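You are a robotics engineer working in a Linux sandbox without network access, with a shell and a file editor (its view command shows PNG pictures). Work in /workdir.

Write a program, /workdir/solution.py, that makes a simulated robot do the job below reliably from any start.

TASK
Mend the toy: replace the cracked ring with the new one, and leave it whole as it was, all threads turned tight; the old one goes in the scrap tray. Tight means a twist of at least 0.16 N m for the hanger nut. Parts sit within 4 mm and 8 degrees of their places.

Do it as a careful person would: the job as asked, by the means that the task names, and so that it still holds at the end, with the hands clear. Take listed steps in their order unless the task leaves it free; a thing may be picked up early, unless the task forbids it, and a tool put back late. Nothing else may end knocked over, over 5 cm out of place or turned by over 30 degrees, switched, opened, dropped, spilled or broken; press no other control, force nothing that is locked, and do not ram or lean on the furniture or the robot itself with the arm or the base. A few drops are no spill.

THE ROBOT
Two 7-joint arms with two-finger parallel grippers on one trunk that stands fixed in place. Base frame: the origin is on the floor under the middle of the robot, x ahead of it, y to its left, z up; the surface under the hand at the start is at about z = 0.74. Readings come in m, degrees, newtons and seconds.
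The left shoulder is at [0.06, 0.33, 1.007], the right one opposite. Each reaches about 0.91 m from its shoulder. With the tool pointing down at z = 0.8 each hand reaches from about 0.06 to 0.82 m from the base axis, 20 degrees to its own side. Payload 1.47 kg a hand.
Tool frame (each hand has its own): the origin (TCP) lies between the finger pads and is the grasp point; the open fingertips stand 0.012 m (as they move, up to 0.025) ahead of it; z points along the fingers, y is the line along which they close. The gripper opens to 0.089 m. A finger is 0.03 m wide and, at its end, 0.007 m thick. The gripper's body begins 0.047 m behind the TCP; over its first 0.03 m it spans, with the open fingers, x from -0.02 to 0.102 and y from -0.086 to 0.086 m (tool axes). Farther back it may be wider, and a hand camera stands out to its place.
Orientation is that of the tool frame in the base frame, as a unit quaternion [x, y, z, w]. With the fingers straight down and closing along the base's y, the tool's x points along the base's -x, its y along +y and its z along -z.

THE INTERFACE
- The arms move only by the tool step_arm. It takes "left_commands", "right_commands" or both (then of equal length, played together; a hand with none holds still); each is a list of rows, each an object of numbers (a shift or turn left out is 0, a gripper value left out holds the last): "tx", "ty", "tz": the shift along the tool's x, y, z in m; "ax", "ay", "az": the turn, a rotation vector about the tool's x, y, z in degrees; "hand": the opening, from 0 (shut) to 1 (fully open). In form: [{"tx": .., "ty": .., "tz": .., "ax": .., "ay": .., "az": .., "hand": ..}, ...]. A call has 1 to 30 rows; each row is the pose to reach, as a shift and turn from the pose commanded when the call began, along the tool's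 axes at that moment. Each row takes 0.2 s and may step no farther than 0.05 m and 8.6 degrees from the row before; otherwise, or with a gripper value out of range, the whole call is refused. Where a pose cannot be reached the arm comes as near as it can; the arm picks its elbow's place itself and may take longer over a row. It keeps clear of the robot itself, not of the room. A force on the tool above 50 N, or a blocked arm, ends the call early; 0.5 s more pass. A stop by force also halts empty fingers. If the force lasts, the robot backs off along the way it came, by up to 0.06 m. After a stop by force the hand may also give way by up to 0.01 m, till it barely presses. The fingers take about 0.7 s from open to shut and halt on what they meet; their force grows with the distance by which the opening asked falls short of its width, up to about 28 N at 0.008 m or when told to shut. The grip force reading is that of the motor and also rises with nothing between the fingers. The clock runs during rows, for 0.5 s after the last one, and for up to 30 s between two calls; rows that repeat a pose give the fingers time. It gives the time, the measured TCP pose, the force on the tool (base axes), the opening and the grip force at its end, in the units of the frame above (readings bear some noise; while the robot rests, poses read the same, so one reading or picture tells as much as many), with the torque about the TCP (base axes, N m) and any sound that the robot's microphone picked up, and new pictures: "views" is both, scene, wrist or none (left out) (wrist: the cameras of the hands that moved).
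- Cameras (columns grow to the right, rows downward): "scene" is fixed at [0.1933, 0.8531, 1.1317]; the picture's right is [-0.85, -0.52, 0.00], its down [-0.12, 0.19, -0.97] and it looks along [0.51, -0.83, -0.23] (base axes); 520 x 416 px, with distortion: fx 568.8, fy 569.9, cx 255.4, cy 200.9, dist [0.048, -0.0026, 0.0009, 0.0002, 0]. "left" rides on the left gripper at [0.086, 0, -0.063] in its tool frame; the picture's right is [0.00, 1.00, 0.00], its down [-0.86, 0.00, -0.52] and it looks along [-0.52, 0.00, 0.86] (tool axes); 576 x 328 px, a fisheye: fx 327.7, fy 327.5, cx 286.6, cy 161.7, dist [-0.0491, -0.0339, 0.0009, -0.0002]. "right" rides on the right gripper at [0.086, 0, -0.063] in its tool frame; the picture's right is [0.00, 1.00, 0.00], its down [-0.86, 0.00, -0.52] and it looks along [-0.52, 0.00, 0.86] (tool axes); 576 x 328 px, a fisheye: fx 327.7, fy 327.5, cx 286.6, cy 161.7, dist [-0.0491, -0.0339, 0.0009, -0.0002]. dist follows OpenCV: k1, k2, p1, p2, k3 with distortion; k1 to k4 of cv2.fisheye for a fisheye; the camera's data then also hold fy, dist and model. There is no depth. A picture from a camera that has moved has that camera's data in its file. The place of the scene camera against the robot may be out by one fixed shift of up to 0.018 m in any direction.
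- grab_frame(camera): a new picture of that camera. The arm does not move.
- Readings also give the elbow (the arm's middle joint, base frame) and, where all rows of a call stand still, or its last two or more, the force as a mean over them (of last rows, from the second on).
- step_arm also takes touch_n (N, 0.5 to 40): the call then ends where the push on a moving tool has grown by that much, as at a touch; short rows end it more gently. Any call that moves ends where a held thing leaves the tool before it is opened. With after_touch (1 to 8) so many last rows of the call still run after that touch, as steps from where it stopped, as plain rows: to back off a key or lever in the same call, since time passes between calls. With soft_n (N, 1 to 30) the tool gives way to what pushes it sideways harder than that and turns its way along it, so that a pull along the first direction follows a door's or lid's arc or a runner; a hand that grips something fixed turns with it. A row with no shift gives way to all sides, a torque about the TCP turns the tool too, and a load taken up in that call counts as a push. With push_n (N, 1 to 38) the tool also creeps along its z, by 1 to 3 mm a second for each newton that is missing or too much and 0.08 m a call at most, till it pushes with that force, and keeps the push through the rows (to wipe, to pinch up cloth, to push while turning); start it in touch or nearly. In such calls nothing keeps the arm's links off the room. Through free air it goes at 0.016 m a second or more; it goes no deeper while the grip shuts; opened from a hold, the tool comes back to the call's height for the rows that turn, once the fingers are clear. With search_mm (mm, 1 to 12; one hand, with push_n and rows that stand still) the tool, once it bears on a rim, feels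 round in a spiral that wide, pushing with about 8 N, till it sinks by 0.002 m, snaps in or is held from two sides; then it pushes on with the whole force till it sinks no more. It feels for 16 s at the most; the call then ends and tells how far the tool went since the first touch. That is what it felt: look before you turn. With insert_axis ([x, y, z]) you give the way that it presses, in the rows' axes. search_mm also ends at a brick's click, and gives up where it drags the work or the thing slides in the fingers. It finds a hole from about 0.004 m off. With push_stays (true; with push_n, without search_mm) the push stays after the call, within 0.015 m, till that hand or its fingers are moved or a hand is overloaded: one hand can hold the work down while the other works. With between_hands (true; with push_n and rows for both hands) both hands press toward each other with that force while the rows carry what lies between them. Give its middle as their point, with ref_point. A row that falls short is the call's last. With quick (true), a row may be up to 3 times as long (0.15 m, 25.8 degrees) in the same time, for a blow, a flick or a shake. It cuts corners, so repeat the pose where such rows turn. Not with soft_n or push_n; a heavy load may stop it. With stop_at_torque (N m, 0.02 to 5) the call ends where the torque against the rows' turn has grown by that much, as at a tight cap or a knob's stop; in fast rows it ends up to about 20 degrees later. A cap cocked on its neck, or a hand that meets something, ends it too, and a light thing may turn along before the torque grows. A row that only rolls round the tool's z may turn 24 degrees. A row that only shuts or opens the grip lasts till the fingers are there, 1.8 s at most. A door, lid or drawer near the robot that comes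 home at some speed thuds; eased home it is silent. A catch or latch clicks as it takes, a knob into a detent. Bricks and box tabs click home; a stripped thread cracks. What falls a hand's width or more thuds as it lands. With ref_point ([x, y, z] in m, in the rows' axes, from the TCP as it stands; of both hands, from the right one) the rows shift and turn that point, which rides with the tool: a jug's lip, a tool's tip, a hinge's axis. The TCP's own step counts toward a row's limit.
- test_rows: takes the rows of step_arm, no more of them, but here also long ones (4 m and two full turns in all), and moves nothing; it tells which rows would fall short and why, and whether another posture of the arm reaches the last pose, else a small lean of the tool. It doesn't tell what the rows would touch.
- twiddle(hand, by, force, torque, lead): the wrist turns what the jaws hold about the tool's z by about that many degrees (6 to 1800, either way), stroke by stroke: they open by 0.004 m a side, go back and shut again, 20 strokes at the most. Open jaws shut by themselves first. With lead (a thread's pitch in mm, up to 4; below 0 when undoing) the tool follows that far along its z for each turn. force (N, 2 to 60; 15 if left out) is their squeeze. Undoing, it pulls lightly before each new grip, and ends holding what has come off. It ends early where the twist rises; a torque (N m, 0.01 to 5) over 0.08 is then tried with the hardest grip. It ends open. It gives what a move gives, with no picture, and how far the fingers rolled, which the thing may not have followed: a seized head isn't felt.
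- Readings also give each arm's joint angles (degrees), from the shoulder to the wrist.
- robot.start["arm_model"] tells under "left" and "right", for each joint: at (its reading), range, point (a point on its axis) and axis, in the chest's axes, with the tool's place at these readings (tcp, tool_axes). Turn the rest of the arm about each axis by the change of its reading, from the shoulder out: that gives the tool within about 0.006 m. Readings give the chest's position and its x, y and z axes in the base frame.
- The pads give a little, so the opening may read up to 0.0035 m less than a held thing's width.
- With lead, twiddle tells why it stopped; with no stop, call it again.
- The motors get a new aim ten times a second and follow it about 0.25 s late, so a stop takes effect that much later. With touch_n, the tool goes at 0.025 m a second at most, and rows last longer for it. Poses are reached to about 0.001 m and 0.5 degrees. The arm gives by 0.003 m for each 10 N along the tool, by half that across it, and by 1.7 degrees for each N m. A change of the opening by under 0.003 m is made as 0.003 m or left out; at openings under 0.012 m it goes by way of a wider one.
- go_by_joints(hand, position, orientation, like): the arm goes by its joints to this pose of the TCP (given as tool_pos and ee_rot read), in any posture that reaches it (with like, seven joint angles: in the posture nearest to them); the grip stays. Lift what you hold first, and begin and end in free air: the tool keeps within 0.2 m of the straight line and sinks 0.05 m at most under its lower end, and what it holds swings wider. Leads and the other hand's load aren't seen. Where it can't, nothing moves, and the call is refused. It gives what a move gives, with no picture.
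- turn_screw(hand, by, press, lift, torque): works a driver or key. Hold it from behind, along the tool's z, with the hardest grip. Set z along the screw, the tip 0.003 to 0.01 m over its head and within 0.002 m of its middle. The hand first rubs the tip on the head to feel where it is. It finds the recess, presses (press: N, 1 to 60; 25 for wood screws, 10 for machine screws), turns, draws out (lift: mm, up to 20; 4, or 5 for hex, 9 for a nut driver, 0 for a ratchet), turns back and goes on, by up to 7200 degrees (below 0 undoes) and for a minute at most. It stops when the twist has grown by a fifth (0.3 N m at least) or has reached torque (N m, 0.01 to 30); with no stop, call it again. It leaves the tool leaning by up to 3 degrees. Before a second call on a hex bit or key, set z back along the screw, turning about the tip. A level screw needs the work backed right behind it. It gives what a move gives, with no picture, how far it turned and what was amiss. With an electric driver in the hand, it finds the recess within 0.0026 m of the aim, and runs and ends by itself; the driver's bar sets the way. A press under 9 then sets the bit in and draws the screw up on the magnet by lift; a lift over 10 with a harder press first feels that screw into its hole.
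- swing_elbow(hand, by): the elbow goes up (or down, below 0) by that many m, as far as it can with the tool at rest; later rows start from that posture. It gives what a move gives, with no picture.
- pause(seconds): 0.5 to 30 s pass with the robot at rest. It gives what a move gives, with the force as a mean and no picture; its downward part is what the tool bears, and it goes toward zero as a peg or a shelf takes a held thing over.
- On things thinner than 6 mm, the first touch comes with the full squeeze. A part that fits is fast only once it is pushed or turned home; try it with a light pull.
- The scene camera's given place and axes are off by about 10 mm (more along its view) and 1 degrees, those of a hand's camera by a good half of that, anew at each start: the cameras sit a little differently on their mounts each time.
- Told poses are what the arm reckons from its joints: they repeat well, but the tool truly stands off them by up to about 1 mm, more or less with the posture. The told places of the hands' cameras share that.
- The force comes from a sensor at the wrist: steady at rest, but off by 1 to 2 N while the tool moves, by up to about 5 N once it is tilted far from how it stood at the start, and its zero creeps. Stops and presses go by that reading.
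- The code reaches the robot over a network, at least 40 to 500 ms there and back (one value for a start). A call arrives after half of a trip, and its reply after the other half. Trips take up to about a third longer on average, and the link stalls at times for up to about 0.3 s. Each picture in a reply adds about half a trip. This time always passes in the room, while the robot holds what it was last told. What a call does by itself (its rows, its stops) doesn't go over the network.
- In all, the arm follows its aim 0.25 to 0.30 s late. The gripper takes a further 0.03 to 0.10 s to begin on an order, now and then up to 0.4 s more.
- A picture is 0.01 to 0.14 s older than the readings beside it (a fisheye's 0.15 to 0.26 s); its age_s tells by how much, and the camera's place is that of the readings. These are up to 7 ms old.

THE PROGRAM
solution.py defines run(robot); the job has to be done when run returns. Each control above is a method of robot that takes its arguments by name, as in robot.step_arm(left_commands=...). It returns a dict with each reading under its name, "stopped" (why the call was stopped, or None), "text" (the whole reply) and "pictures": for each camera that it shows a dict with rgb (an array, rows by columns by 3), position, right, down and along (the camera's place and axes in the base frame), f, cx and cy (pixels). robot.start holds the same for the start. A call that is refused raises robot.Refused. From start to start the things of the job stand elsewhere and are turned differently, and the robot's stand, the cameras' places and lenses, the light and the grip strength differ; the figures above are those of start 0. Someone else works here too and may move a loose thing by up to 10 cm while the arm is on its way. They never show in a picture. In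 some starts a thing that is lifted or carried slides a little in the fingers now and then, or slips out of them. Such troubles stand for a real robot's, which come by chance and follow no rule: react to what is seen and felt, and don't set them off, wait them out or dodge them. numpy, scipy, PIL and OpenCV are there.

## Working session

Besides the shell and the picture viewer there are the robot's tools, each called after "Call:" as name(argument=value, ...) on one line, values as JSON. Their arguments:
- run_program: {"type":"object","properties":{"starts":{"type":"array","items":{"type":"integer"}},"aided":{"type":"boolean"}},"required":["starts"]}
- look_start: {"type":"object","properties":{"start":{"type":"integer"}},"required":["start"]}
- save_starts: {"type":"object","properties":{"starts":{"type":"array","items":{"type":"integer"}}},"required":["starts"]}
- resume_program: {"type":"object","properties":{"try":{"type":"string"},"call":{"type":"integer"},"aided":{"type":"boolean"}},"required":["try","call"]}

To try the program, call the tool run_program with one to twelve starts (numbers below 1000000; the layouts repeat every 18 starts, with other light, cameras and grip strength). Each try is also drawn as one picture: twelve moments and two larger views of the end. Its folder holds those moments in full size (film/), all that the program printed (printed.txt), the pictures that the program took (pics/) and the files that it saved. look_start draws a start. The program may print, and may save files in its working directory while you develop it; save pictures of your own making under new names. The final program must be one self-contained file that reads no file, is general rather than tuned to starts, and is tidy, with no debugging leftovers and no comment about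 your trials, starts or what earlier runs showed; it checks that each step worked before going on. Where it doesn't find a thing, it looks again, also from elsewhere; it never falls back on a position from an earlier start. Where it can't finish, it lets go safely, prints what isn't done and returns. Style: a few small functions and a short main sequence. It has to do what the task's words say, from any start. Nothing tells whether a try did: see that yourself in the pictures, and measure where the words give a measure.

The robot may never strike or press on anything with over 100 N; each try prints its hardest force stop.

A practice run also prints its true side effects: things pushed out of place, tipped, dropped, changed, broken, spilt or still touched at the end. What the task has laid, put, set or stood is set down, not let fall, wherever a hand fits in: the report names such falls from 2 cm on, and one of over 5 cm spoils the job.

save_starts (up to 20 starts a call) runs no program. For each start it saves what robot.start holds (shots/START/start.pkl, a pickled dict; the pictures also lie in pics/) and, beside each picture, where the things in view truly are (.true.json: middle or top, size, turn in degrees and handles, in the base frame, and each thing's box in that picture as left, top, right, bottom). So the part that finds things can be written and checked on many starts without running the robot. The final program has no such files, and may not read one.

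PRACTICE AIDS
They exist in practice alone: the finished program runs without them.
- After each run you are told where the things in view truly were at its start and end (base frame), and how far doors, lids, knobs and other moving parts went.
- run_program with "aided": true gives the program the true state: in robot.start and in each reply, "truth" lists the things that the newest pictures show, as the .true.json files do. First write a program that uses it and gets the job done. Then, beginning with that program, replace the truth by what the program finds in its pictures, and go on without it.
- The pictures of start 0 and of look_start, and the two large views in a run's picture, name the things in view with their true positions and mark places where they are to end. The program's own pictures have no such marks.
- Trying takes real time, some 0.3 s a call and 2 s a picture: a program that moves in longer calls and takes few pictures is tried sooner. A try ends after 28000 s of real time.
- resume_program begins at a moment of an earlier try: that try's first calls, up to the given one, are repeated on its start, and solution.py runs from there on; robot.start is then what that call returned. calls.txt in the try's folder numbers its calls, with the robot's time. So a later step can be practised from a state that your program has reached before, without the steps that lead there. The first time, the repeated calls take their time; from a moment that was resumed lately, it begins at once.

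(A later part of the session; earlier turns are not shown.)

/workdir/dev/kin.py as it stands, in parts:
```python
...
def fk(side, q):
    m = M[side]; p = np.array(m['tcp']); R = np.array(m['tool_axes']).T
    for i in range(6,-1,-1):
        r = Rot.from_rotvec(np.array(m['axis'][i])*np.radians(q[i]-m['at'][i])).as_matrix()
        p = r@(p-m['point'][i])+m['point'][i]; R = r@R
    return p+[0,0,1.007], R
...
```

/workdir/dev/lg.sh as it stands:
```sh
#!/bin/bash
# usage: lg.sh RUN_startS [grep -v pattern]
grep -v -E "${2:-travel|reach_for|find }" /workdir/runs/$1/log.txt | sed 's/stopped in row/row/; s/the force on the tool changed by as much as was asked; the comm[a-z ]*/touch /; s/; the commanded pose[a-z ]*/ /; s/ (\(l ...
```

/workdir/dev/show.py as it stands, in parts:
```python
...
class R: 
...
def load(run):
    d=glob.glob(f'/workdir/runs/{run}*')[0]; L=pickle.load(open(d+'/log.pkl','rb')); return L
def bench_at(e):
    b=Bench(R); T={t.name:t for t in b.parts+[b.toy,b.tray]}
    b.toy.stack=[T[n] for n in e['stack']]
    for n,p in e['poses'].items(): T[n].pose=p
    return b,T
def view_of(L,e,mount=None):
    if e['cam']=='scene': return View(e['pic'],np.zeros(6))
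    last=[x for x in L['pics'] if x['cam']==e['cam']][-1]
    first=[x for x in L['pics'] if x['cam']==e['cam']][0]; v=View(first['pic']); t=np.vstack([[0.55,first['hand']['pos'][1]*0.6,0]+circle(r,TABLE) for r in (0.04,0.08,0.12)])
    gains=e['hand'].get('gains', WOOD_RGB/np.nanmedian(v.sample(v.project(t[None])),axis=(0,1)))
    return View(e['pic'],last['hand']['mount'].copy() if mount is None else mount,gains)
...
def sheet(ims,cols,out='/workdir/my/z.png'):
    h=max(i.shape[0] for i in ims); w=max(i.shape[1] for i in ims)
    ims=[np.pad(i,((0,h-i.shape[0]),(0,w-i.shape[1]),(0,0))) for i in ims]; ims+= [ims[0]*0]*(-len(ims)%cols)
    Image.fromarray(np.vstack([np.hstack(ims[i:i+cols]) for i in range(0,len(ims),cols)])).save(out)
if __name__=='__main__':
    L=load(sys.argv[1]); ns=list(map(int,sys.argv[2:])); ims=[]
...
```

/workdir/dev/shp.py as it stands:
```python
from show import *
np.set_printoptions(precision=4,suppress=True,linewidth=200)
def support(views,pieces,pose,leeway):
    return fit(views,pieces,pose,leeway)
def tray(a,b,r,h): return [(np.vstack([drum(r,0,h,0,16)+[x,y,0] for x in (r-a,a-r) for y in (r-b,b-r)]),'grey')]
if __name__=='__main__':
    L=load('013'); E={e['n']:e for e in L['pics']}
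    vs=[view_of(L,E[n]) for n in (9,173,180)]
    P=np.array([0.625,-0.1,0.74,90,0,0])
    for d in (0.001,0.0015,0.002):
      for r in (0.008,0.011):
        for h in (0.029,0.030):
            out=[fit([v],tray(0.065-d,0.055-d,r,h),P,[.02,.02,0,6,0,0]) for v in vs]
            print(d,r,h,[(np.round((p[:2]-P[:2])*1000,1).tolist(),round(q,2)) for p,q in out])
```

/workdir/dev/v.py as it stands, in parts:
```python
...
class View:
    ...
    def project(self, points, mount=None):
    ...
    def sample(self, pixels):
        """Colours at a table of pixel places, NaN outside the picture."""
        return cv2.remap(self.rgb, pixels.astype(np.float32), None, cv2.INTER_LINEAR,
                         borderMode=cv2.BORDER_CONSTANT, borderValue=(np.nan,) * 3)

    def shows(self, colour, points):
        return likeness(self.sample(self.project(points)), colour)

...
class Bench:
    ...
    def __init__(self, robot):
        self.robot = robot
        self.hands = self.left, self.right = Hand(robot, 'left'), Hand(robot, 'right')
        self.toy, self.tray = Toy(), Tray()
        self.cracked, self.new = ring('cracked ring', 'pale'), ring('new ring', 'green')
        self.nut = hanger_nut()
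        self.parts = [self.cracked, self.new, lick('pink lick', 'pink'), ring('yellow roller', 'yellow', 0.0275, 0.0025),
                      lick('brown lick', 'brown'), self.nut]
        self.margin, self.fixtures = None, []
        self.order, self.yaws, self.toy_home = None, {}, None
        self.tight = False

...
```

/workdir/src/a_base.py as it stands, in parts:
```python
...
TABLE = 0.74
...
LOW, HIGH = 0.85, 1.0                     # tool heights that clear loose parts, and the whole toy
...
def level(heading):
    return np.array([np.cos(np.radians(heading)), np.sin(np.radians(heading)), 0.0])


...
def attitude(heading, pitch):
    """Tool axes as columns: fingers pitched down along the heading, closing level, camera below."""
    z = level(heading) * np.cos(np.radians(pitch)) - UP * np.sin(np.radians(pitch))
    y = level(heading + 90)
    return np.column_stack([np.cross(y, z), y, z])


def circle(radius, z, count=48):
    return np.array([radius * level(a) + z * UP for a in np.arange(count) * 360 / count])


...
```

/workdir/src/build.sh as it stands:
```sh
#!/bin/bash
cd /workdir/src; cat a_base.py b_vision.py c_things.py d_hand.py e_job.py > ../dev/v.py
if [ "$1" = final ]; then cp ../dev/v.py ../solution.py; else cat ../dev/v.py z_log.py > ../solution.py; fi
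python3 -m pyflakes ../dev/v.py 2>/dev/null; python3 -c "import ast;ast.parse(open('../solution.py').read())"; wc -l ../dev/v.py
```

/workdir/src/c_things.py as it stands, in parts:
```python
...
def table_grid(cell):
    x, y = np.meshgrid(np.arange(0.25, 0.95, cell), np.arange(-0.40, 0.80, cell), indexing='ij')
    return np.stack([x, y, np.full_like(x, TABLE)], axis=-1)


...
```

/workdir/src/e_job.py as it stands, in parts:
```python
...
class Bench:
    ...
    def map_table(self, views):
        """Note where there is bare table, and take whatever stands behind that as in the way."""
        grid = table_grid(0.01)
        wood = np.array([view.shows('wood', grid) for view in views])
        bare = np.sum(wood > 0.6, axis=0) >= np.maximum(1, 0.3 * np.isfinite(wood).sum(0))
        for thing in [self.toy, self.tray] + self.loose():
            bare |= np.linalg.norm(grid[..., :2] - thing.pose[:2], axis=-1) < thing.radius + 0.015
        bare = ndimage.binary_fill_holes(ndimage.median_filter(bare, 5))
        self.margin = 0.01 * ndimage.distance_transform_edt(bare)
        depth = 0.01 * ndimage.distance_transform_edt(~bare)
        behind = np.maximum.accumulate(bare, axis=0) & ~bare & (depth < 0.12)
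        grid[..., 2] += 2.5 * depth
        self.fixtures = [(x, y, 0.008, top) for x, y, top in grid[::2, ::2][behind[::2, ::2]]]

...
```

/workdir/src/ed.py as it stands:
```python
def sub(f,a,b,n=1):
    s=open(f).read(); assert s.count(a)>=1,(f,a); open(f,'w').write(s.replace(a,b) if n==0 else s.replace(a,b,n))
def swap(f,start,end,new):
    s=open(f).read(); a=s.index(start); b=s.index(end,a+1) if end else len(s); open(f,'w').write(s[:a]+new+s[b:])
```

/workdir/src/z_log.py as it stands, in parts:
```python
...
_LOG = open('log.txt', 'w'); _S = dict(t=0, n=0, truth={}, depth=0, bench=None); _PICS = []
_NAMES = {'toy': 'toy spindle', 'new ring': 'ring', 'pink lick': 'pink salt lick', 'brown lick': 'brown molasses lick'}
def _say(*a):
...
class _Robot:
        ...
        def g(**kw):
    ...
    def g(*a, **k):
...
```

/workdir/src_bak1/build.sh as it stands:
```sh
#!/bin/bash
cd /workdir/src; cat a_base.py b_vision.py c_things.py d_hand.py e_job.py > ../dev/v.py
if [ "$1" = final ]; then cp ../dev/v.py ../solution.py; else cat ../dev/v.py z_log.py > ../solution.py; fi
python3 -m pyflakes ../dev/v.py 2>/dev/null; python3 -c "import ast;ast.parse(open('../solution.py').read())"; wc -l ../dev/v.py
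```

```bash
cd /workdir/dev && ./lg.sh 019_start8 "travel|reach_for|find |stack" 200 | sed -n '/ scrap$/,$p' | head -64
```

```text
 159 478.6 scrap
 162 485.2 * go_by_joints left [0.4404, 0.3895, 1.0794] [-0.7, -0.2, 0.1] 0.0659 
 162 485.2 pick right 46 cracked ring
 165 490.8 locate toy [0.5437, 0.2358] 0.81 err [0.7, -0.2, 0.0] yaw 58 ty -58.0 tilt 0
 165 490.8 locate cracked ring [0.5417, 0.2346] 0.63 err [-1.3, -0.4, 0.0] yaw 1 ty -58.0 tilt 0
 170 502.6 locate toy [0.5417, 0.2358] 0.81 err [-1.3, -0.2, 0.0] yaw 58 ty -58.0 tilt 0
 183 535.2 locate scrap tray [0.6244, -0.101] 0.76 err [-0.6, -1.0, 0.0] yaw 1 ty -90.0 tilt 0
 187 540.2 locate scrap tray [0.6253, -0.1011] 0.66 err [0.3, -1.1, 0.0] yaw 0 ty -90.0 tilt 0
 188 540.2 hold cracked ring [2.3, -1.0, -29.9] tilt [0.0, -0.0] w 0.0515 0.78 err [-2.1, -0.3, 0.4] yaw -5 ty -72.0 tilt 0
 188 540.2 set_down right [0.6253, -0.1011, 0.744] 0.1012
 192 549.0 * step_arm right row 8: touch [0.623, -0.1002, 0.7748] [-1.0, 0.4, 0.0] 0.0515 
 193 550.3 ~ cracked ring ([0.628, -0.101, 0.757], -72.0, 0) -> ([0.638, -0.106, 0.773], 71.0, 130)
 193 550.3 ~ scrap tray ([0.625, -0.1, 0.755], -90.0, 0) -> ([0.625, -0.086, 0.755], -90.0, 0)
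 194 554.6 ~ cracked ring ([0.638, -0.106, 0.773], 71.0, 130) -> ([0.637, -0.118, 0.765], 74.0, 161)
 194 554.6 put_on new ring
 196 560.3 pick left 90 new ring
 199 564.7 locate new ring [0.5925, 0.117] 0.9 err [-1.5, -0.0, 0.0] yaw -0 ty -3.0 tilt 0
 203 574.2 locate new ring [0.5921, 0.1172] 0.59 err [-1.9, 0.2, 0.0] yaw -1 ty -3.0 tilt 0
 207 584.2 park left
 207 584.2 set_down left [0.65, 0.08, 0.74] -57.96
 210 590.7 * step_arm left row 9: touch [0.6505, 0.0803, 0.7703] [-0.9, 0.1, -0.4] 0.0528 
 213 597.6 pick left 46 new ring
 217 603.6 locate new ring [0.6505, 0.0782] 0.84 err [-0.5, -0.8, 0.0] yaw -2 ty -23.0 tilt 0
 222 615.1 locate new ring [0.6504, 0.0783] 0.54 err [-0.6, -0.7, 0.0] yaw -2 ty -23.0 tilt 0
 229 630.3 bring_over_tip left -39.06 46
 234 643.3 locate toy [0.5427, 0.2344] 0.81 err [-0.3, -0.6, 0.0] yaw 59 ty -59.0 tilt 0
 235 643.3 hold new ring [1.6, -0.6, -30.1] tilt [-1.9, -2.9] w 0.0512 0.78 err [-0.4, -0.3, 1.9] yaw 2 ty 35.0 tilt 2
 238 648.0 hold new ring [1.5, -0.4, -30.0] tilt [-2.1, -3.3] w 0.0512 0.78 err [0.1, 0.0, 1.3] yaw 2 ty 35.0 tilt 3
 238 648.0 TROUBLE bring_over_tip the new ring has shifted in the fingers support [0.78, 0.78, 0.78, 0.78] [[-30.0, -14.0, 36.0, 142.0, 76.0, 30.0, 86.0], [18.0, -18.0, -8.0, 117.0, -2.0, 81.0, -148.0
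 238 648.0 survey
 241 654.3 * go_by_joints left [0.4402, 0.39, 1.0804] [-1.0, 0.2, -1.3] 0.0512 
 248 666.5 locate toy [0.5443, 0.2344] 0.83 err [1.3, -0.6, 0.0] yaw 59 ty -59.0 tilt 0
 248 666.5 mend
 248 666.5 park left
 248 666.5 set_down left [0.65, 0.08, 0.74] -96.96
 253 689.9 * step_arm left row 8: touch [0.6501, 0.081, 0.7714] [-1.3, -0.1, -0.6] 0.0515 
 254 691.2 ~ ring ([0.65, 0.079, 0.754], -23.0, 3) -> ([0.65, 0.079, 0.753], -23.0, 0)
 255 695.5 make_room
 255 695.5 scrap
 257 702.0 pick right 90 cracked ring
 260 708.5 locate cracked ring [0.635, -0.1166] 0.41 err [-2.0, 1.4, -2.0] yaw -2 ty 74.0 tilt 161
 260 708.5 survey
 269 724.7 locate toy [0.5437, 0.2329] 0.84 err [0.7, -2.1, 0.0] yaw 59 ty -59.0 tilt 0
 269 724.7 mend
 269 724.7 make_room
 269 724.7 put_on new ring
 270 730.4 pick left 46 new ring
 273 735.0 locate new ring [0.6493, 0.0783] 0.82 err [-0.7, -0.7, 0.0] yaw 4 ty -23.0 tilt 0
 278 746.9 locate new ring [0.6487, 0.0787] 0.55 err [-1.3, -0.3, 0.0] yaw -1 ty -23.0 tilt 0
 280 754.9 ~ ring ([0.65, 0.079, 0.753], -23.0, 0) -> ([0.723, 0.055, 0.753], -24.0, 0)
 284 760.0 * step_arm left row 1: the force on the tool passed its limit at 67 N (the readings are [0.6478, 0.0821, 0.7683] [-2.4, -0.8, 2.7] 0.0339 
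 284 760.0 ~ ring ([0.723, 0.055, 0.753], -24.0, 0) -> ([0.689, 0.056, 0.767], -100.0, 90)
 284 760.0 TROUBLE pick the fingers did not close on the new ring support [0.5, 0.5, 0.55, 0.55] [[-1.0, 49.0, 16.0, 88.0, 43.0, 51.0, 62.0], [14.0, -18.0, -4.0, 117.0, -1.0, 81.0, -149.0]]
 284 760.0 survey
 285 761.5 ~ ring ([0.689, 0.056, 0.767], -100.0, 90) -> ([0.707, 0.054, 0.767], -137.0, 90)
 294 776.8 locate toy [0.5437, 0.233] 0.82 err [0.7, -2.0, 0.0] yaw 59 ty -59.0 tilt 0
 311 828.3 mend
 311 828.3 make_room
 311 828.3 scrap
 312 831.5 pick right 46 cracked ring
 315 834.9 locate cracked ring [0.6452, -0.1178] 0.51 err [8.2, 0.2, -2.0] yaw 6 ty 74.0 tilt 161
 315 834.9 survey
 324 848.2 locate toy [0.5433, 0.2328] 0.85 err [0.3, -2.2, -0.0] yaw 59 ty -59.0 tilt 0
 344 906.9 mend
```

```bash
cd /workdir/runs/019_start8 && sed -n '190,196p;278,287p' calls.txt | cut -c1-260; grep -E "^ +(19[2-4]|28[0-5]) " log.txt | grep -E "SOUND|\*" | cut -c1-250; cd ../../dev; python3 show.py 019_start8 188 243 260 278 292 293
```

```text
190 544.1 s step_arm
191 546.8 s step_arm
192 549.0 s step_arm
193 550.3 s step_arm
194 554.6 s step_arm
195 557.4 s step_arm
196 560.3 s step_arm
278 747.1 s grab_frame
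279 750.4 s step_arm
280 754.9 s step_arm
281 756.2 s step_arm
282 757.5 s step_arm
283 758.8 s step_arm
284 760.0 s step_arm
285 761.5 s step_arm
286 765.0 s step_arm
287 768.8 s step_arm
 192  549.0     * step_arm right stopped in row 8 (right hand): the force on the tool changed by as much as was asked; the comma [0.623, -0.1002, 0.7748] [-1.0, 0.4, 0.0] 0.0515  
 284  760.0     * step_arm left stopped in row 1 (left hand): the force on the tool passed its limit at 67 N (the readings are  [0.6478, 0.0821, 0.7683] [-2.4, -0.8, 2.7] 0.0339  
```

View /workdir/my/z.png

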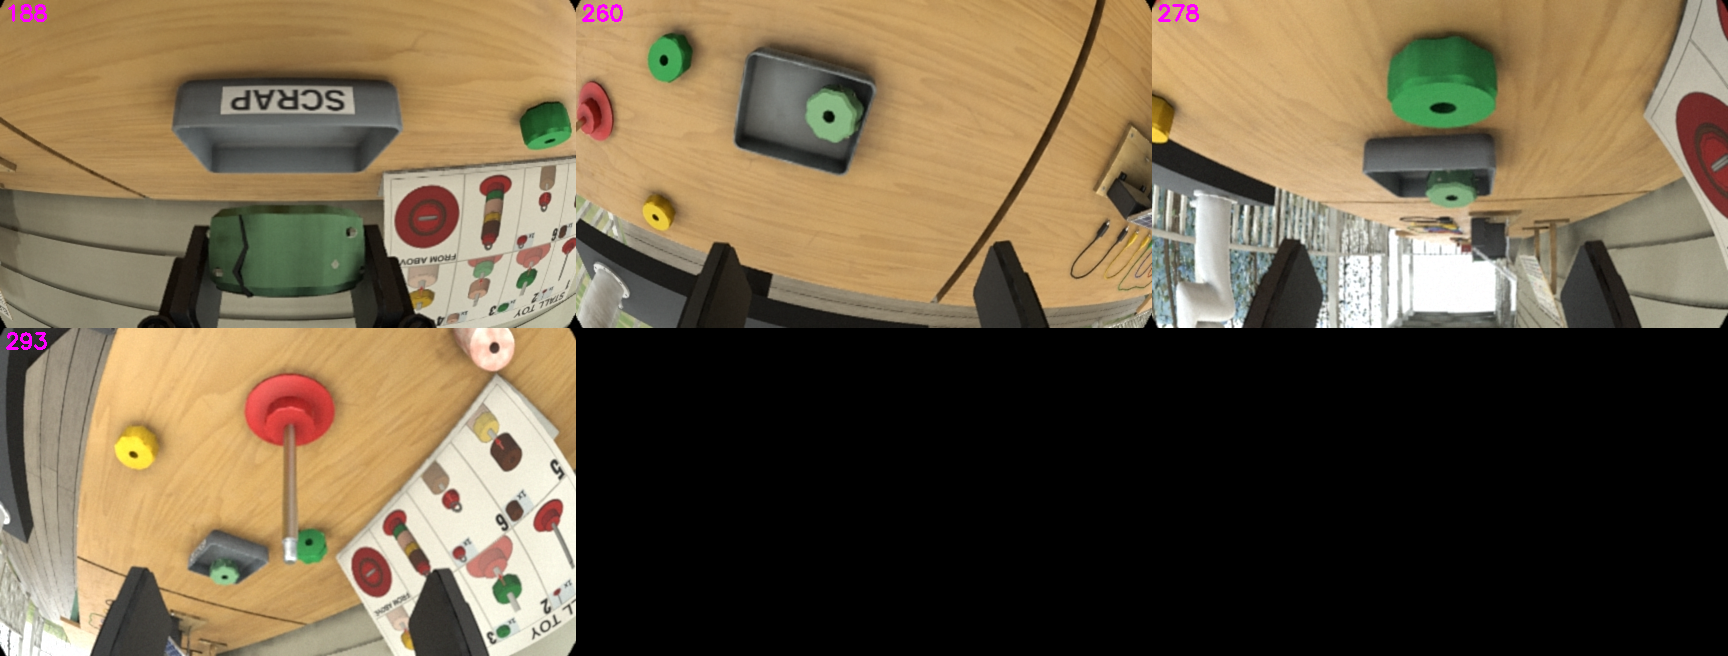

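```bash
cd /workdir/dev && cat > mp.py <<'E'
from show import *
NM={'toy': 'toy spindle', 'new ring': 'ring', 'pink lick': 'pink salt lick', 'brown lick': 'brown molasses lick'}
def mapim(L,e,size=(576,328)):
    b,T=bench_at(e); g=table_grid(0.01); k=4
    px=lambda p:(int((0.85-p[1])*100*k*.9),int((1.0-p[0])*100*k*.9))
    im=np.zeros((size[1],size[0],3),np.uint8)
    g0=g if g.shape[:2]==L['margin'].shape else np.stack(np.meshgrid(np.arange(0.25,0.95,0.01),np.arange(-0.4,0.8,0.01),indexing='ij'),-1)
    for p,m in zip(g0.reshape(-1,g0.shape[-1]),L['margin'].ravel()):
        if m>0: cv2.circle(im,px(p),2,(120,100,60),-1)
    for x,y,r,t in L['fixtures']: cv2.circle(im,px((x,y)),2,(0,int(min(255,80+(t-.74)*800)),255),-1)
    for t in T.values():
        if t.pose is not None: cv2.circle(im,px(t.pose),int(t.radius*360),(255,255,255),1); cv2.putText(im,t.name[:3],px(t.pose),0,0.4,(255,0,255),1)
    return im
if __name__=='__main__':
    ims=[]
    for a in sys.argv[1:]:
        run,*ns=a.split(','); L=load(run); P=L['pics']
        es=[min(P,key=lambda e:abs(e['n']-int(n))) for n in ns]
        ims.append(mapim(L,es[0]))
        for e in es:
            im=e['pic']['rgb'].copy(); cv2.putText(im,str(e['n']),(5,20),0,0.7,(255,0,255),2); ims.append(im)
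    sheet(ims,3)
E
python3 mp.py 019_start6,164,179 019_start10,267,275; grep -A8 -m1 "272  708.1    reach_for" ../runs/019_start10/log.txt | cut -c1-200;  grep -m1 "272  708.1 .*reach_for" -A8 ../runs/019_start10/log.txt | sed 's/  */ /g' | cut -c1-200
```

```text
 272 708.1 reach_for left 90 pink lick 0.034 0
 272 708.1 TROUBLE reach_for the left hand has no room at the pink lick support [0.81, 0.82, 0.82, 0.83] [[-13.0, -18.0, 3.0, 116.0, 1.0, 82.0, 149.0], [12.0, -18.0, -3.0, 117.0, -1.0, 81.0, -149.0]]
 272 708.1 survey
 278 712.4 find toy [0.565, 0.194, 0.74, 0.0, 0.0, 0.0] 0.81
 281 717.7 locate toy [0.5661, 0.193] 0.67 err [2.1, 0.0, -0.0] yaw 115 true yaw -115.0 tilt 0
 281 717.7 stack ['green']
 281 717.7 find scrap tray [0.625, -0.051, 0.74, 89.871, 0.0, 0.0] 0.75
 281 717.7 find cracked ring [0.631, -0.055, 0.74, 1.451, 0.0, 0.0] 0.83
 281 717.7 find pink lick [0.756, 0.189, 0.74, 0.0, 0.0, 0.0] 0.9
```

View /workdir/my/z.png

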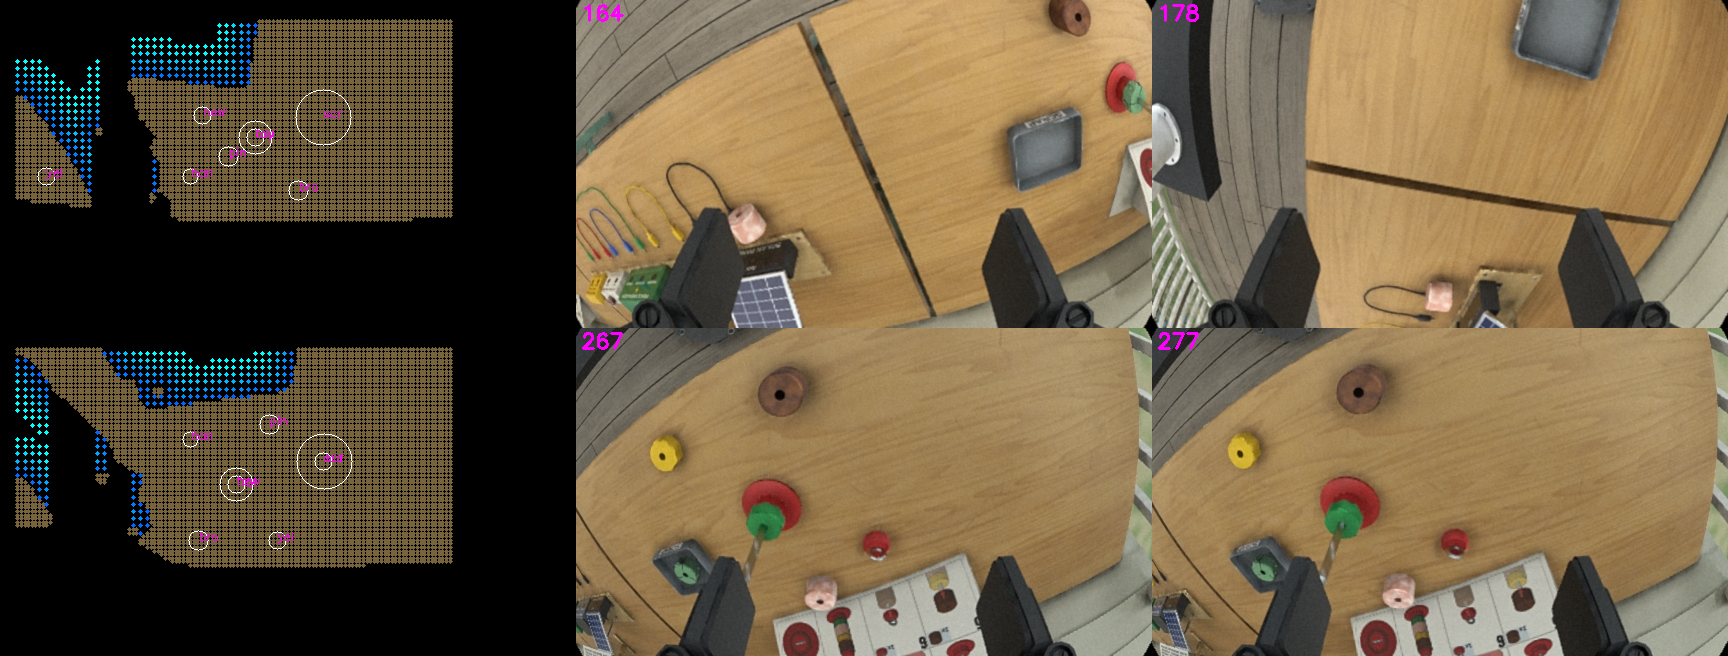

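```bash
cd /workdir/dev && cat > t23.py <<'E'
from show import *
def first_views(L):
    P=L['pics']; out=[]
    for e in P:
        if e['n']>60 or e['cam']=='scene' or (e['stack'] and e['poses']['new ring'] is not None): continue
        v=view_of(L,e)
        if v.eye[2]>HIGH: out.append(v)
    return out
if __name__=='__main__':
  ims=[]
  for run in ('019_start6','019_start10','019_start8'):
    L=load(run); vs=first_views(L)
    v=vs[0]; logs=np.log(v.rgb+12); t=-np.diff(logs,axis=-1)
    for y in (0.2,0.4,0.5,0.6,0.7):
        s=np.log(v.sample(v.project(np.array([[[0.55,y,TABLE]]])))+12)[0,0]; print(run,y,np.round([s[0]-s[1],s[1]-s[2],s[1]],2),end=' | ')
    print()
    ims+=[v.picture['rgb'],np.dstack([np.clip(t[...,0]/0.3*255,0,255)]*3).astype(np.uint8),np.dstack([np.clip(t[...,1]/0.5*255,0,255)]*3).astype(np.uint8)]
  sheet(ims,3)
  s=R.start['arm_model']['left']; print(np.round(s['range']))
E
python3 t23.py
```

```text
019_start6 0.2 [0.21 0.42 5.11] | 019_start6 0.4 [0.21 0.4  5.07] | 019_start6 0.5 [0.19 0.36 5.12] | 019_start6 0.6 [0.18 0.32 5.16] | 019_start6 0.7 [0.17 0.31 5.17] | 
019_start10 0.2 [1.17 0.07 3.69] | 019_start10 0.4 [-0.82  0.53  5.04] | 019_start10 0.5 [0.21 0.39 4.94] | 019_start10 0.6 [0.18 0.32 5.01] | 019_start10 0.7 [0.17 0.3  5.02] | 
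019_start8 0.2 [0.14 0.05 5.34] | 019_start8 0.4 [0.2 0.4 5.1] | 019_start8 0.5 [0.21 0.39 5.08] | 019_start8 0.6 [0.18 0.33 5.16] | 019_start8 0.7 [0.17 0.3  5.17] | 
[[-175.  175.]
 [-116.  118.]
 [-175.  175.]
 [  -3.  181.]
 [-175.  175.]
 [ -95.  178.]
 [-175.  175.]]
```

View /workdir/my/z.png

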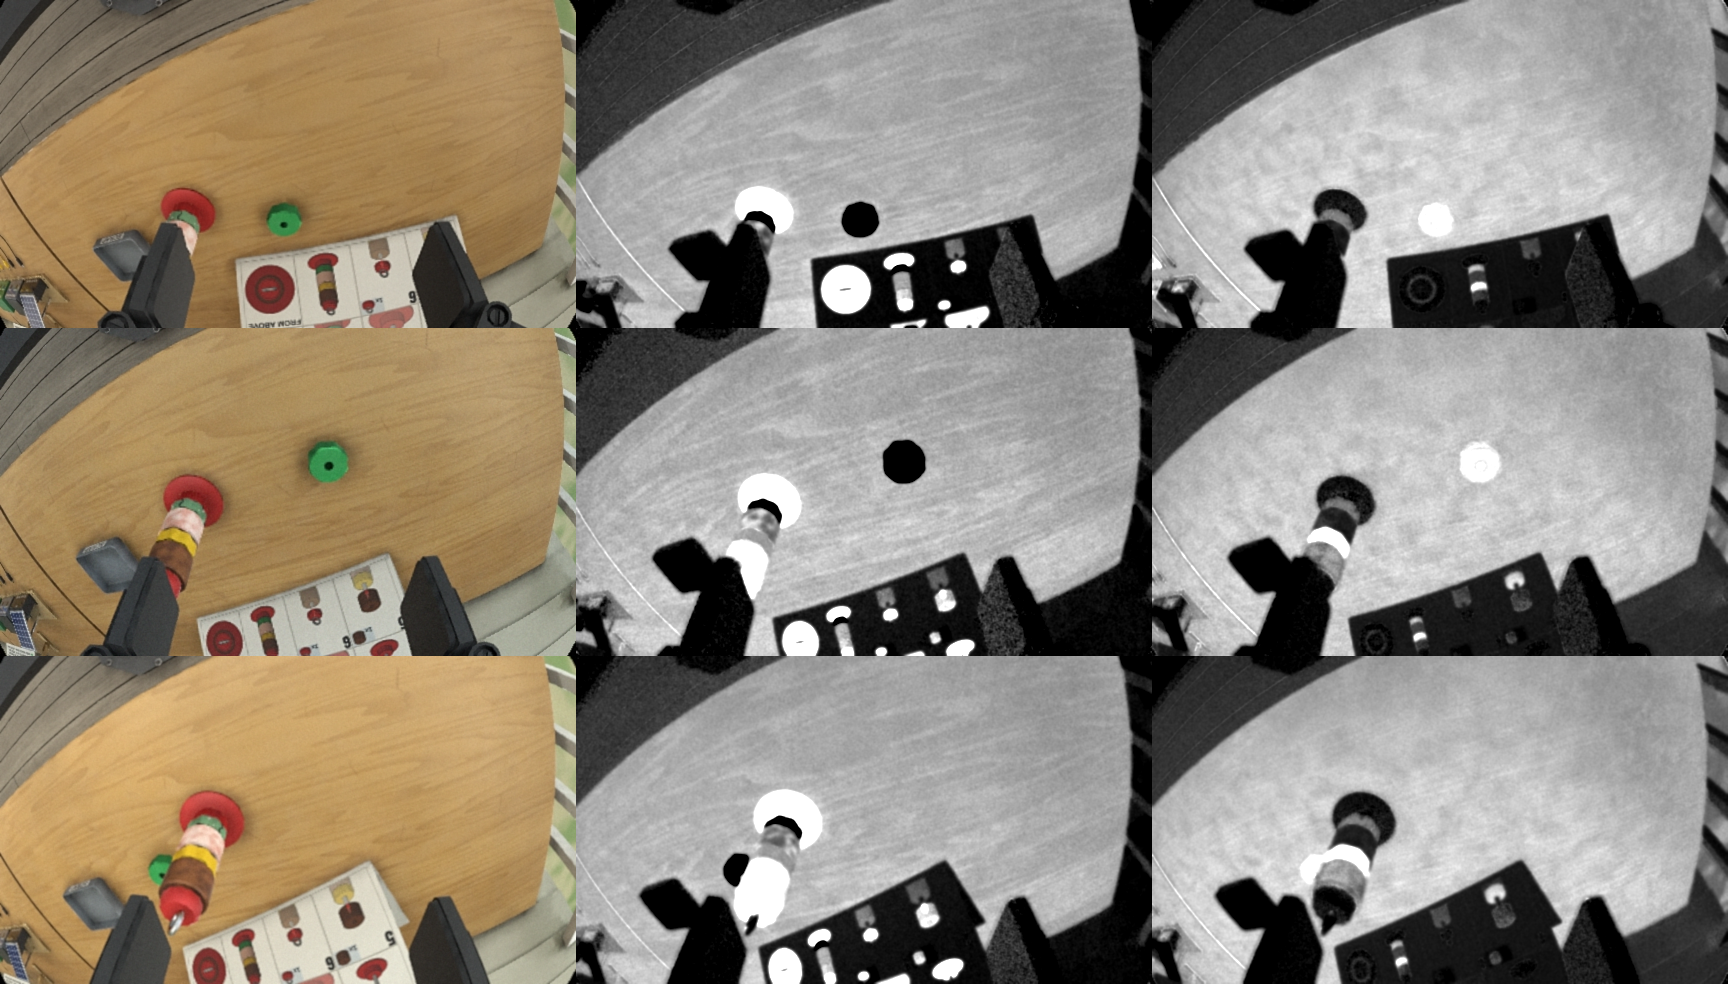

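```bash
cd /workdir/src && cat > p.py <<'E'
from ed import *
sub('c_things.py','np.arange(-0.40, 0.80, cell)','np.arange(-0.85, 0.85, cell)')
sub('e_job.py',"""        wood = np.array([view.shows('wood', grid) for view in views])
        bare = np.sum(wood > 0.6, axis=0) >= np.maximum(1, 0.3 * np.isfinite(wood).sum(0))
""","""        bare = np.any([view.shows('wood', grid) > 0.7 for view in views], axis=0)
""")
E
python3 p.py && ./build.sh && cd ../dev && cat > t24.py <<'E'
from t23 import *
from mp import *
ims=[]
for run in sys.argv[1:]:
    L=load(run); vs=first_views(L); e=[x for x in L['pics'] if x['poses']['new ring'] is not None][0]
    b,T=bench_at(e); b.map_table(vs)
    im=mapim(dict(margin=b.margin,fixtures=b.fixtures),e,(620,280)); cv2.putText(im,run+f' {len(vs)}',(5,272),0,0.5,(255,255,255),1); ims.append(im)
sheet(ims,3)
E
python3 t24.py 019_start1 019_start3 019_start6 019_start7 019_start8 019_start10 019_start13 019_start14 019_start15 015_start0 015_start16 016_start38 016_start41 016_start45 016_start47 016_start48 016_start53
```

```text
1094 ../dev/v.py
```

View /workdir/my/z.png

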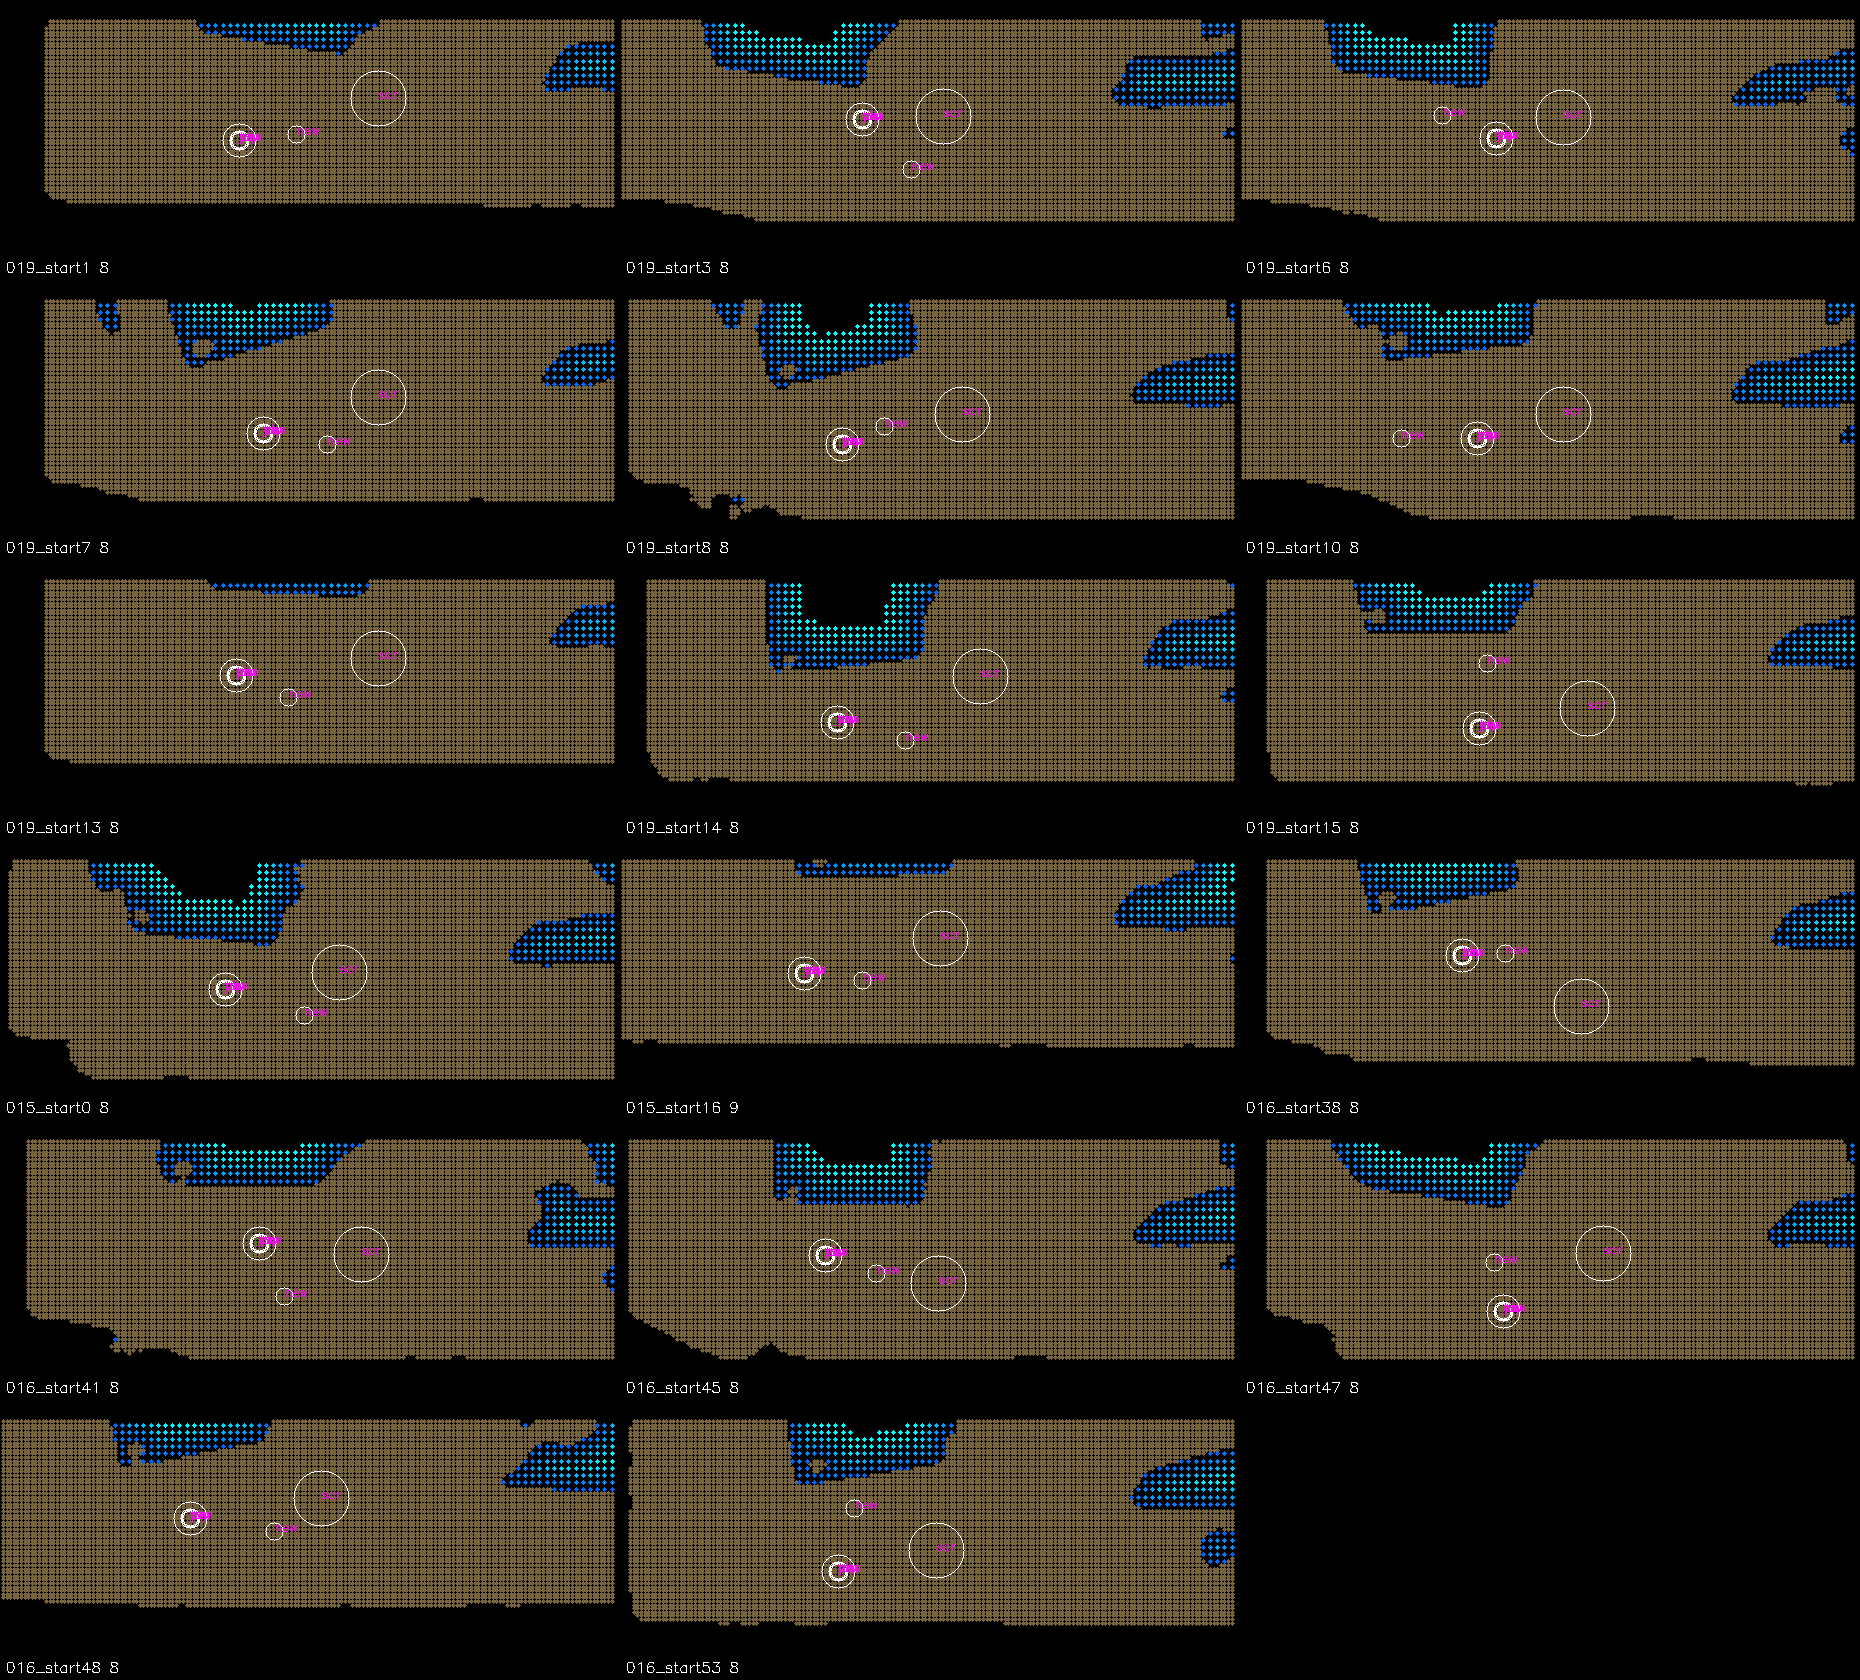

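```bash
cd /workdir/dev && cat kin.py; sed -n 1,30p t9.py | cut -c1-160
```

```text
import numpy as np, pickle
from scipy.optimize import least_squares
from scipy.spatial.transform import Rotation as Rot
from lib1 import attitude, level
M = pickle.load(open('../shots/0/start.pkl','rb'))['arm_model']
def fk(side, q):
    m = M[side]; p = np.array(m['tcp']); R = np.array(m['tool_axes']).T
    for i in range(6,-1,-1):
        r = Rot.from_rotvec(np.array(m['axis'][i])*np.radians(q[i]-m['at'][i])).as_matrix()
        p = r@(p-m['point'][i])+m['point'][i]; R = r@R
    return p+[0,0,1.007], R
def ik(side, p, h, pitch, q0):
    def res(q):
        a, R = fk(side, q); return np.r_[(a-p)*1000, Rot.from_matrix(R.T@attitude(h,pitch)).as_rotvec(degrees=True), q[2]*0.01]
    r = least_squares(res, q0); return np.round(r.x).astype(int), round(float(np.abs(r.fun[:6]).max()),1)
if __name__=='__main__':
    for d in (0.6,0.80,0.83,0.85):
        for rho in (-12,-22,-40):
            out=[]
            for z in (0.8,0.965):
                q,e=ik('right', np.array([0.06,-0.33,z])+d*level(47), 47+rho, 46, [50,40,0,80,-60,20,-100]); out.append((q[3:].tolist(),e))
            print('R',d,rho,out)
    for d in (0.40,0.46,0.55,0.68,0.72):
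        for rho in (-20,-45,-80):
            out=[]
            for z in (0.77,0.965):
                q,e=ik('left', np.array([0.06,0.33,z])+d*level(0), rho, 46, [0,10,0,120,70,35,70]); out.append((q[3:].tolist(),e))
            print('L',d,rho,out)
from shp import *
L=load('013'); E={e['n']:e for e in L['pics']}
vs=[view_of(L,E[n]) for n in (9,173,180)]
P=np.array([0.625,-0.1,0.74,90,0,0])
for da,db,h in ((2,2,29),(2.5,2,29),(2.5,2.5,29),(3,2.5,29),(3,3,29),(2,2,28),(2.5,1.5,28),(3,2,28),(3,2,27)):
    out=[fit([v],tray(0.065-da/1e3,0.055-db/1e3,0.010,h/1e3),P,[.02,.02,0,6,0,0]) for v in vs]
    print(da,db,h,[(np.round((p[:2]-P[:2])*1000,1).tolist(),round(float(q),2)) for p,q in out])
ims=[]
pc=tray(0.0625,0.053,0.010,0.029)
for v in vs[:2]:
    p,q=fit([v],pc,P,[.02,.02,0,6,0,0]); c=v.project(p[:3]+[0,0,0.015]); ims.append(cv2.getRectSubPix(draw(v,[(pc,p)],4),(900,600),tuple(map(float,c*4))))
sheet(ims,2)
```

```bash
cd /workdir/dev && cat > t25.py <<'E'
from kin import *
def ik2(p,h,pitch,q0):
    def res(q):
        a,R=fk('left',q); return np.r_[(a-p)*1000, Rot.from_matrix(R.T@attitude(h,pitch)).as_rotvec(degrees=True), q[2]*0.01]
    r=least_squares(res,q0); return r.x
for d in (0.45,0.6,0.72):
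  for pitch,z in ((70,0.77),(70,1.0),(58,0.77)):
    q=np.array([0,10,0,110,0,70,150.]); out=[]
    for t in (-20,-60,-100,-140,-180,-220,-260,-300,-335):
        p=np.array([0.06,0.33,z])+d*level(0); q=ik2(p,t,pitch,q); out.append(f'{t}:{q[3]:.0f},{q[4]:.0f},{q[5]:.0f},{q[6]:.0f}')
    print(d,pitch,z,' '.join(out))
for d in (0.45,0.55,0.65):
  for t in (-260,-235,-215,-145,-120):
    q=np.array([0,10,0,110,0,70,150.+t+30]); out=[]
    for pitch in (70,100,130,145,155):
        p=np.array([0.06,0.33,0.8])+d*level(0); q=ik2(p,t,pitch,q); out.append(f'{pitch}:{q[3]:.0f},{q[4]:.0f},{q[5]:.0f},{q[6]:.0f}')
    print(d,t,' '.join(out))
E
python3 t25.py
```

```text
0.45 70 0.77 -20:143,56,6,110 -60:137,46,25,75 -100:127,29,43,50 -140:116,14,55,25 -180:112,0,60,-0 -220:116,-14,55,-25 -260:127,-29,43,-50 -300:137,-46,25,-75 -335:143,-57,8,-104
0.45 70 1.0 -20:136,11,44,150 -60:126,22,59,101 -100:113,19,76,64 -140:100,11,88,32 -180:95,0,93,-0 -220:100,-11,88,-32 -260:112,-19,76,-64 -300:126,-22,59,-101 -335:135,-13,45,-143
0.45 58 0.77 -20:149,-50,-25,195 -60:114,-125,-40,230 -100:84,-148,-64,223 -140:53,-164,-86,206 -180:25,-180,-102,180 -220:53,-196,-86,154 -260:84,-212,-64,137 -300:114,-235,-40,130 -335:146,-296,-25,158
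0.6 70 0.77 -20:114,25,16,137 -60:104,32,35,90 -100:88,23,57,60 -140:70,12,74,31 -180:61,0,82,-0 -220:70,-12,74,-31 -260:88,-23,57,-60 -300:104,-32,35,-90 -335:113,-28,18,-129
0.6 70 1.0 -20:104,10,47,152 -60:92,21,63,105 -100:71,19,85,70 -140:39,12,109,37 -180:23,-0,117,0 -220:39,-12,109,-37 -260:71,-19,85,-70 -300:92,-21,63,-105 -335:103,-12,48,-145
0.6 58 0.77 -20:115,77,9,89 -60:106,53,37,70 -100:82,33,66,52 -140:44,17,95,30 -180:23,-0,107,0 -220:44,-17,95,-30 -260:82,-33,66,-52 -300:106,-53,37,-70 -335:114,-75,12,-86
0.72 70 0.77 -20:80,14,31,148 -60:64,23,51,102 -100:23,2,80,74 -140:23,0,80,38 -180:23,-0,80,0 -220:23,-1,80,-38 -260:23,-2,80,-74 -300:64,-23,51,-102 -335:79,-17,32,-141
0.72 70 1.0 -20:66,9,59,155 -60:38,18,82,113 -100:23,1,90,80 -140:23,0,90,42 -180:23,-0,91,0 -220:23,-1,90,-42 -260:23,-1,90,-80 -300:38,-18,82,-113 -335:64,-10,60,-149
0.72 58 0.77 -20:89,42,15,122 -60:70,41,48,86 -100:23,2,80,72 -140:23,0,81,38 -180:23,-0,81,0 -220:23,-1,81,-38 -260:23,-2,80,-72 -300:-26,-30,84,-110 -335:-45,-16,73,-150
0.45 -260 70:127,-27,47,-53 100:133,18,35,-98 130:129,54,53,-137 145:125,61,66,-147 155:121,64,75,-152
0.45 -235 70:119,-18,55,-36 100:137,18,28,-72 130:140,76,37,-133 145:140,87,52,-150 155:139,91,63,-157
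0.45 -215 70:115,-12,60,-23 100:140,15,24,-49 130:144,101,24,-134 145:147,116,42,-155 155:149,119,56,-164
0.45 -145 70:115,12,60,23 100:140,-15,24,49 130:144,-101,24,134 145:147,-116,42,155 155:149,-119,56,164
0.45 -120 70:121,20,54,40 100:137,-18,30,78 130:138,-71,40,133 145:137,-81,55,149 155:136,-85,65,156
0.55 -260 70:103,-24,54,-58 100:110,15,42,-94 130:107,51,56,-128 145:103,61,68,-138 155:100,66,77,-143
0.55 -235 70:93,-17,65,-40 100:115,15,36,-69 130:120,70,38,-123 145:121,86,51,-141 155:120,92,61,-149
0.55 -215 70:87,-11,71,-26 100:118,12,31,-46 130:125,91,23,-122 145:128,113,38,-147 155:130,119,51,-157
0.55 -145 70:87,11,71,26 100:118,-12,31,46 130:125,-91,23,122 145:128,-113,38,147 155:130,-119,51,157
0.55 -120 70:95,18,63,44 100:114,-15,37,74 130:118,-66,42,124 145:118,-80,54,140 155:117,-86,63,147
0.65 -260 70:69,-21,67,-64 100:80,12,54,-90 130:79,46,63,-118 145:75,58,73,-126 155:71,65,80,-130
0.65 -235 70:51,-15,82,-46 100:87,12,47,-65 130:97,61,41,-110 145:98,80,50,-129 155:98,89,59,-138
0.65 -215 70:23,-7,98,-32 100:-44,6,102,-36 130:-66,27,81,-42 145:-70,40,67,-49 155:-70,51,58,-58
0.65 -145 70:23,7,98,32 100:-44,-6,102,36 130:-66,-27,81,42 145:-70,-40,67,49 155:-70,-51,58,58
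0.65 -120 70:55,16,79,49 100:85,-12,48,70 130:95,-58,45,112 145:95,-75,54,128 155:94,-83,62,136
```

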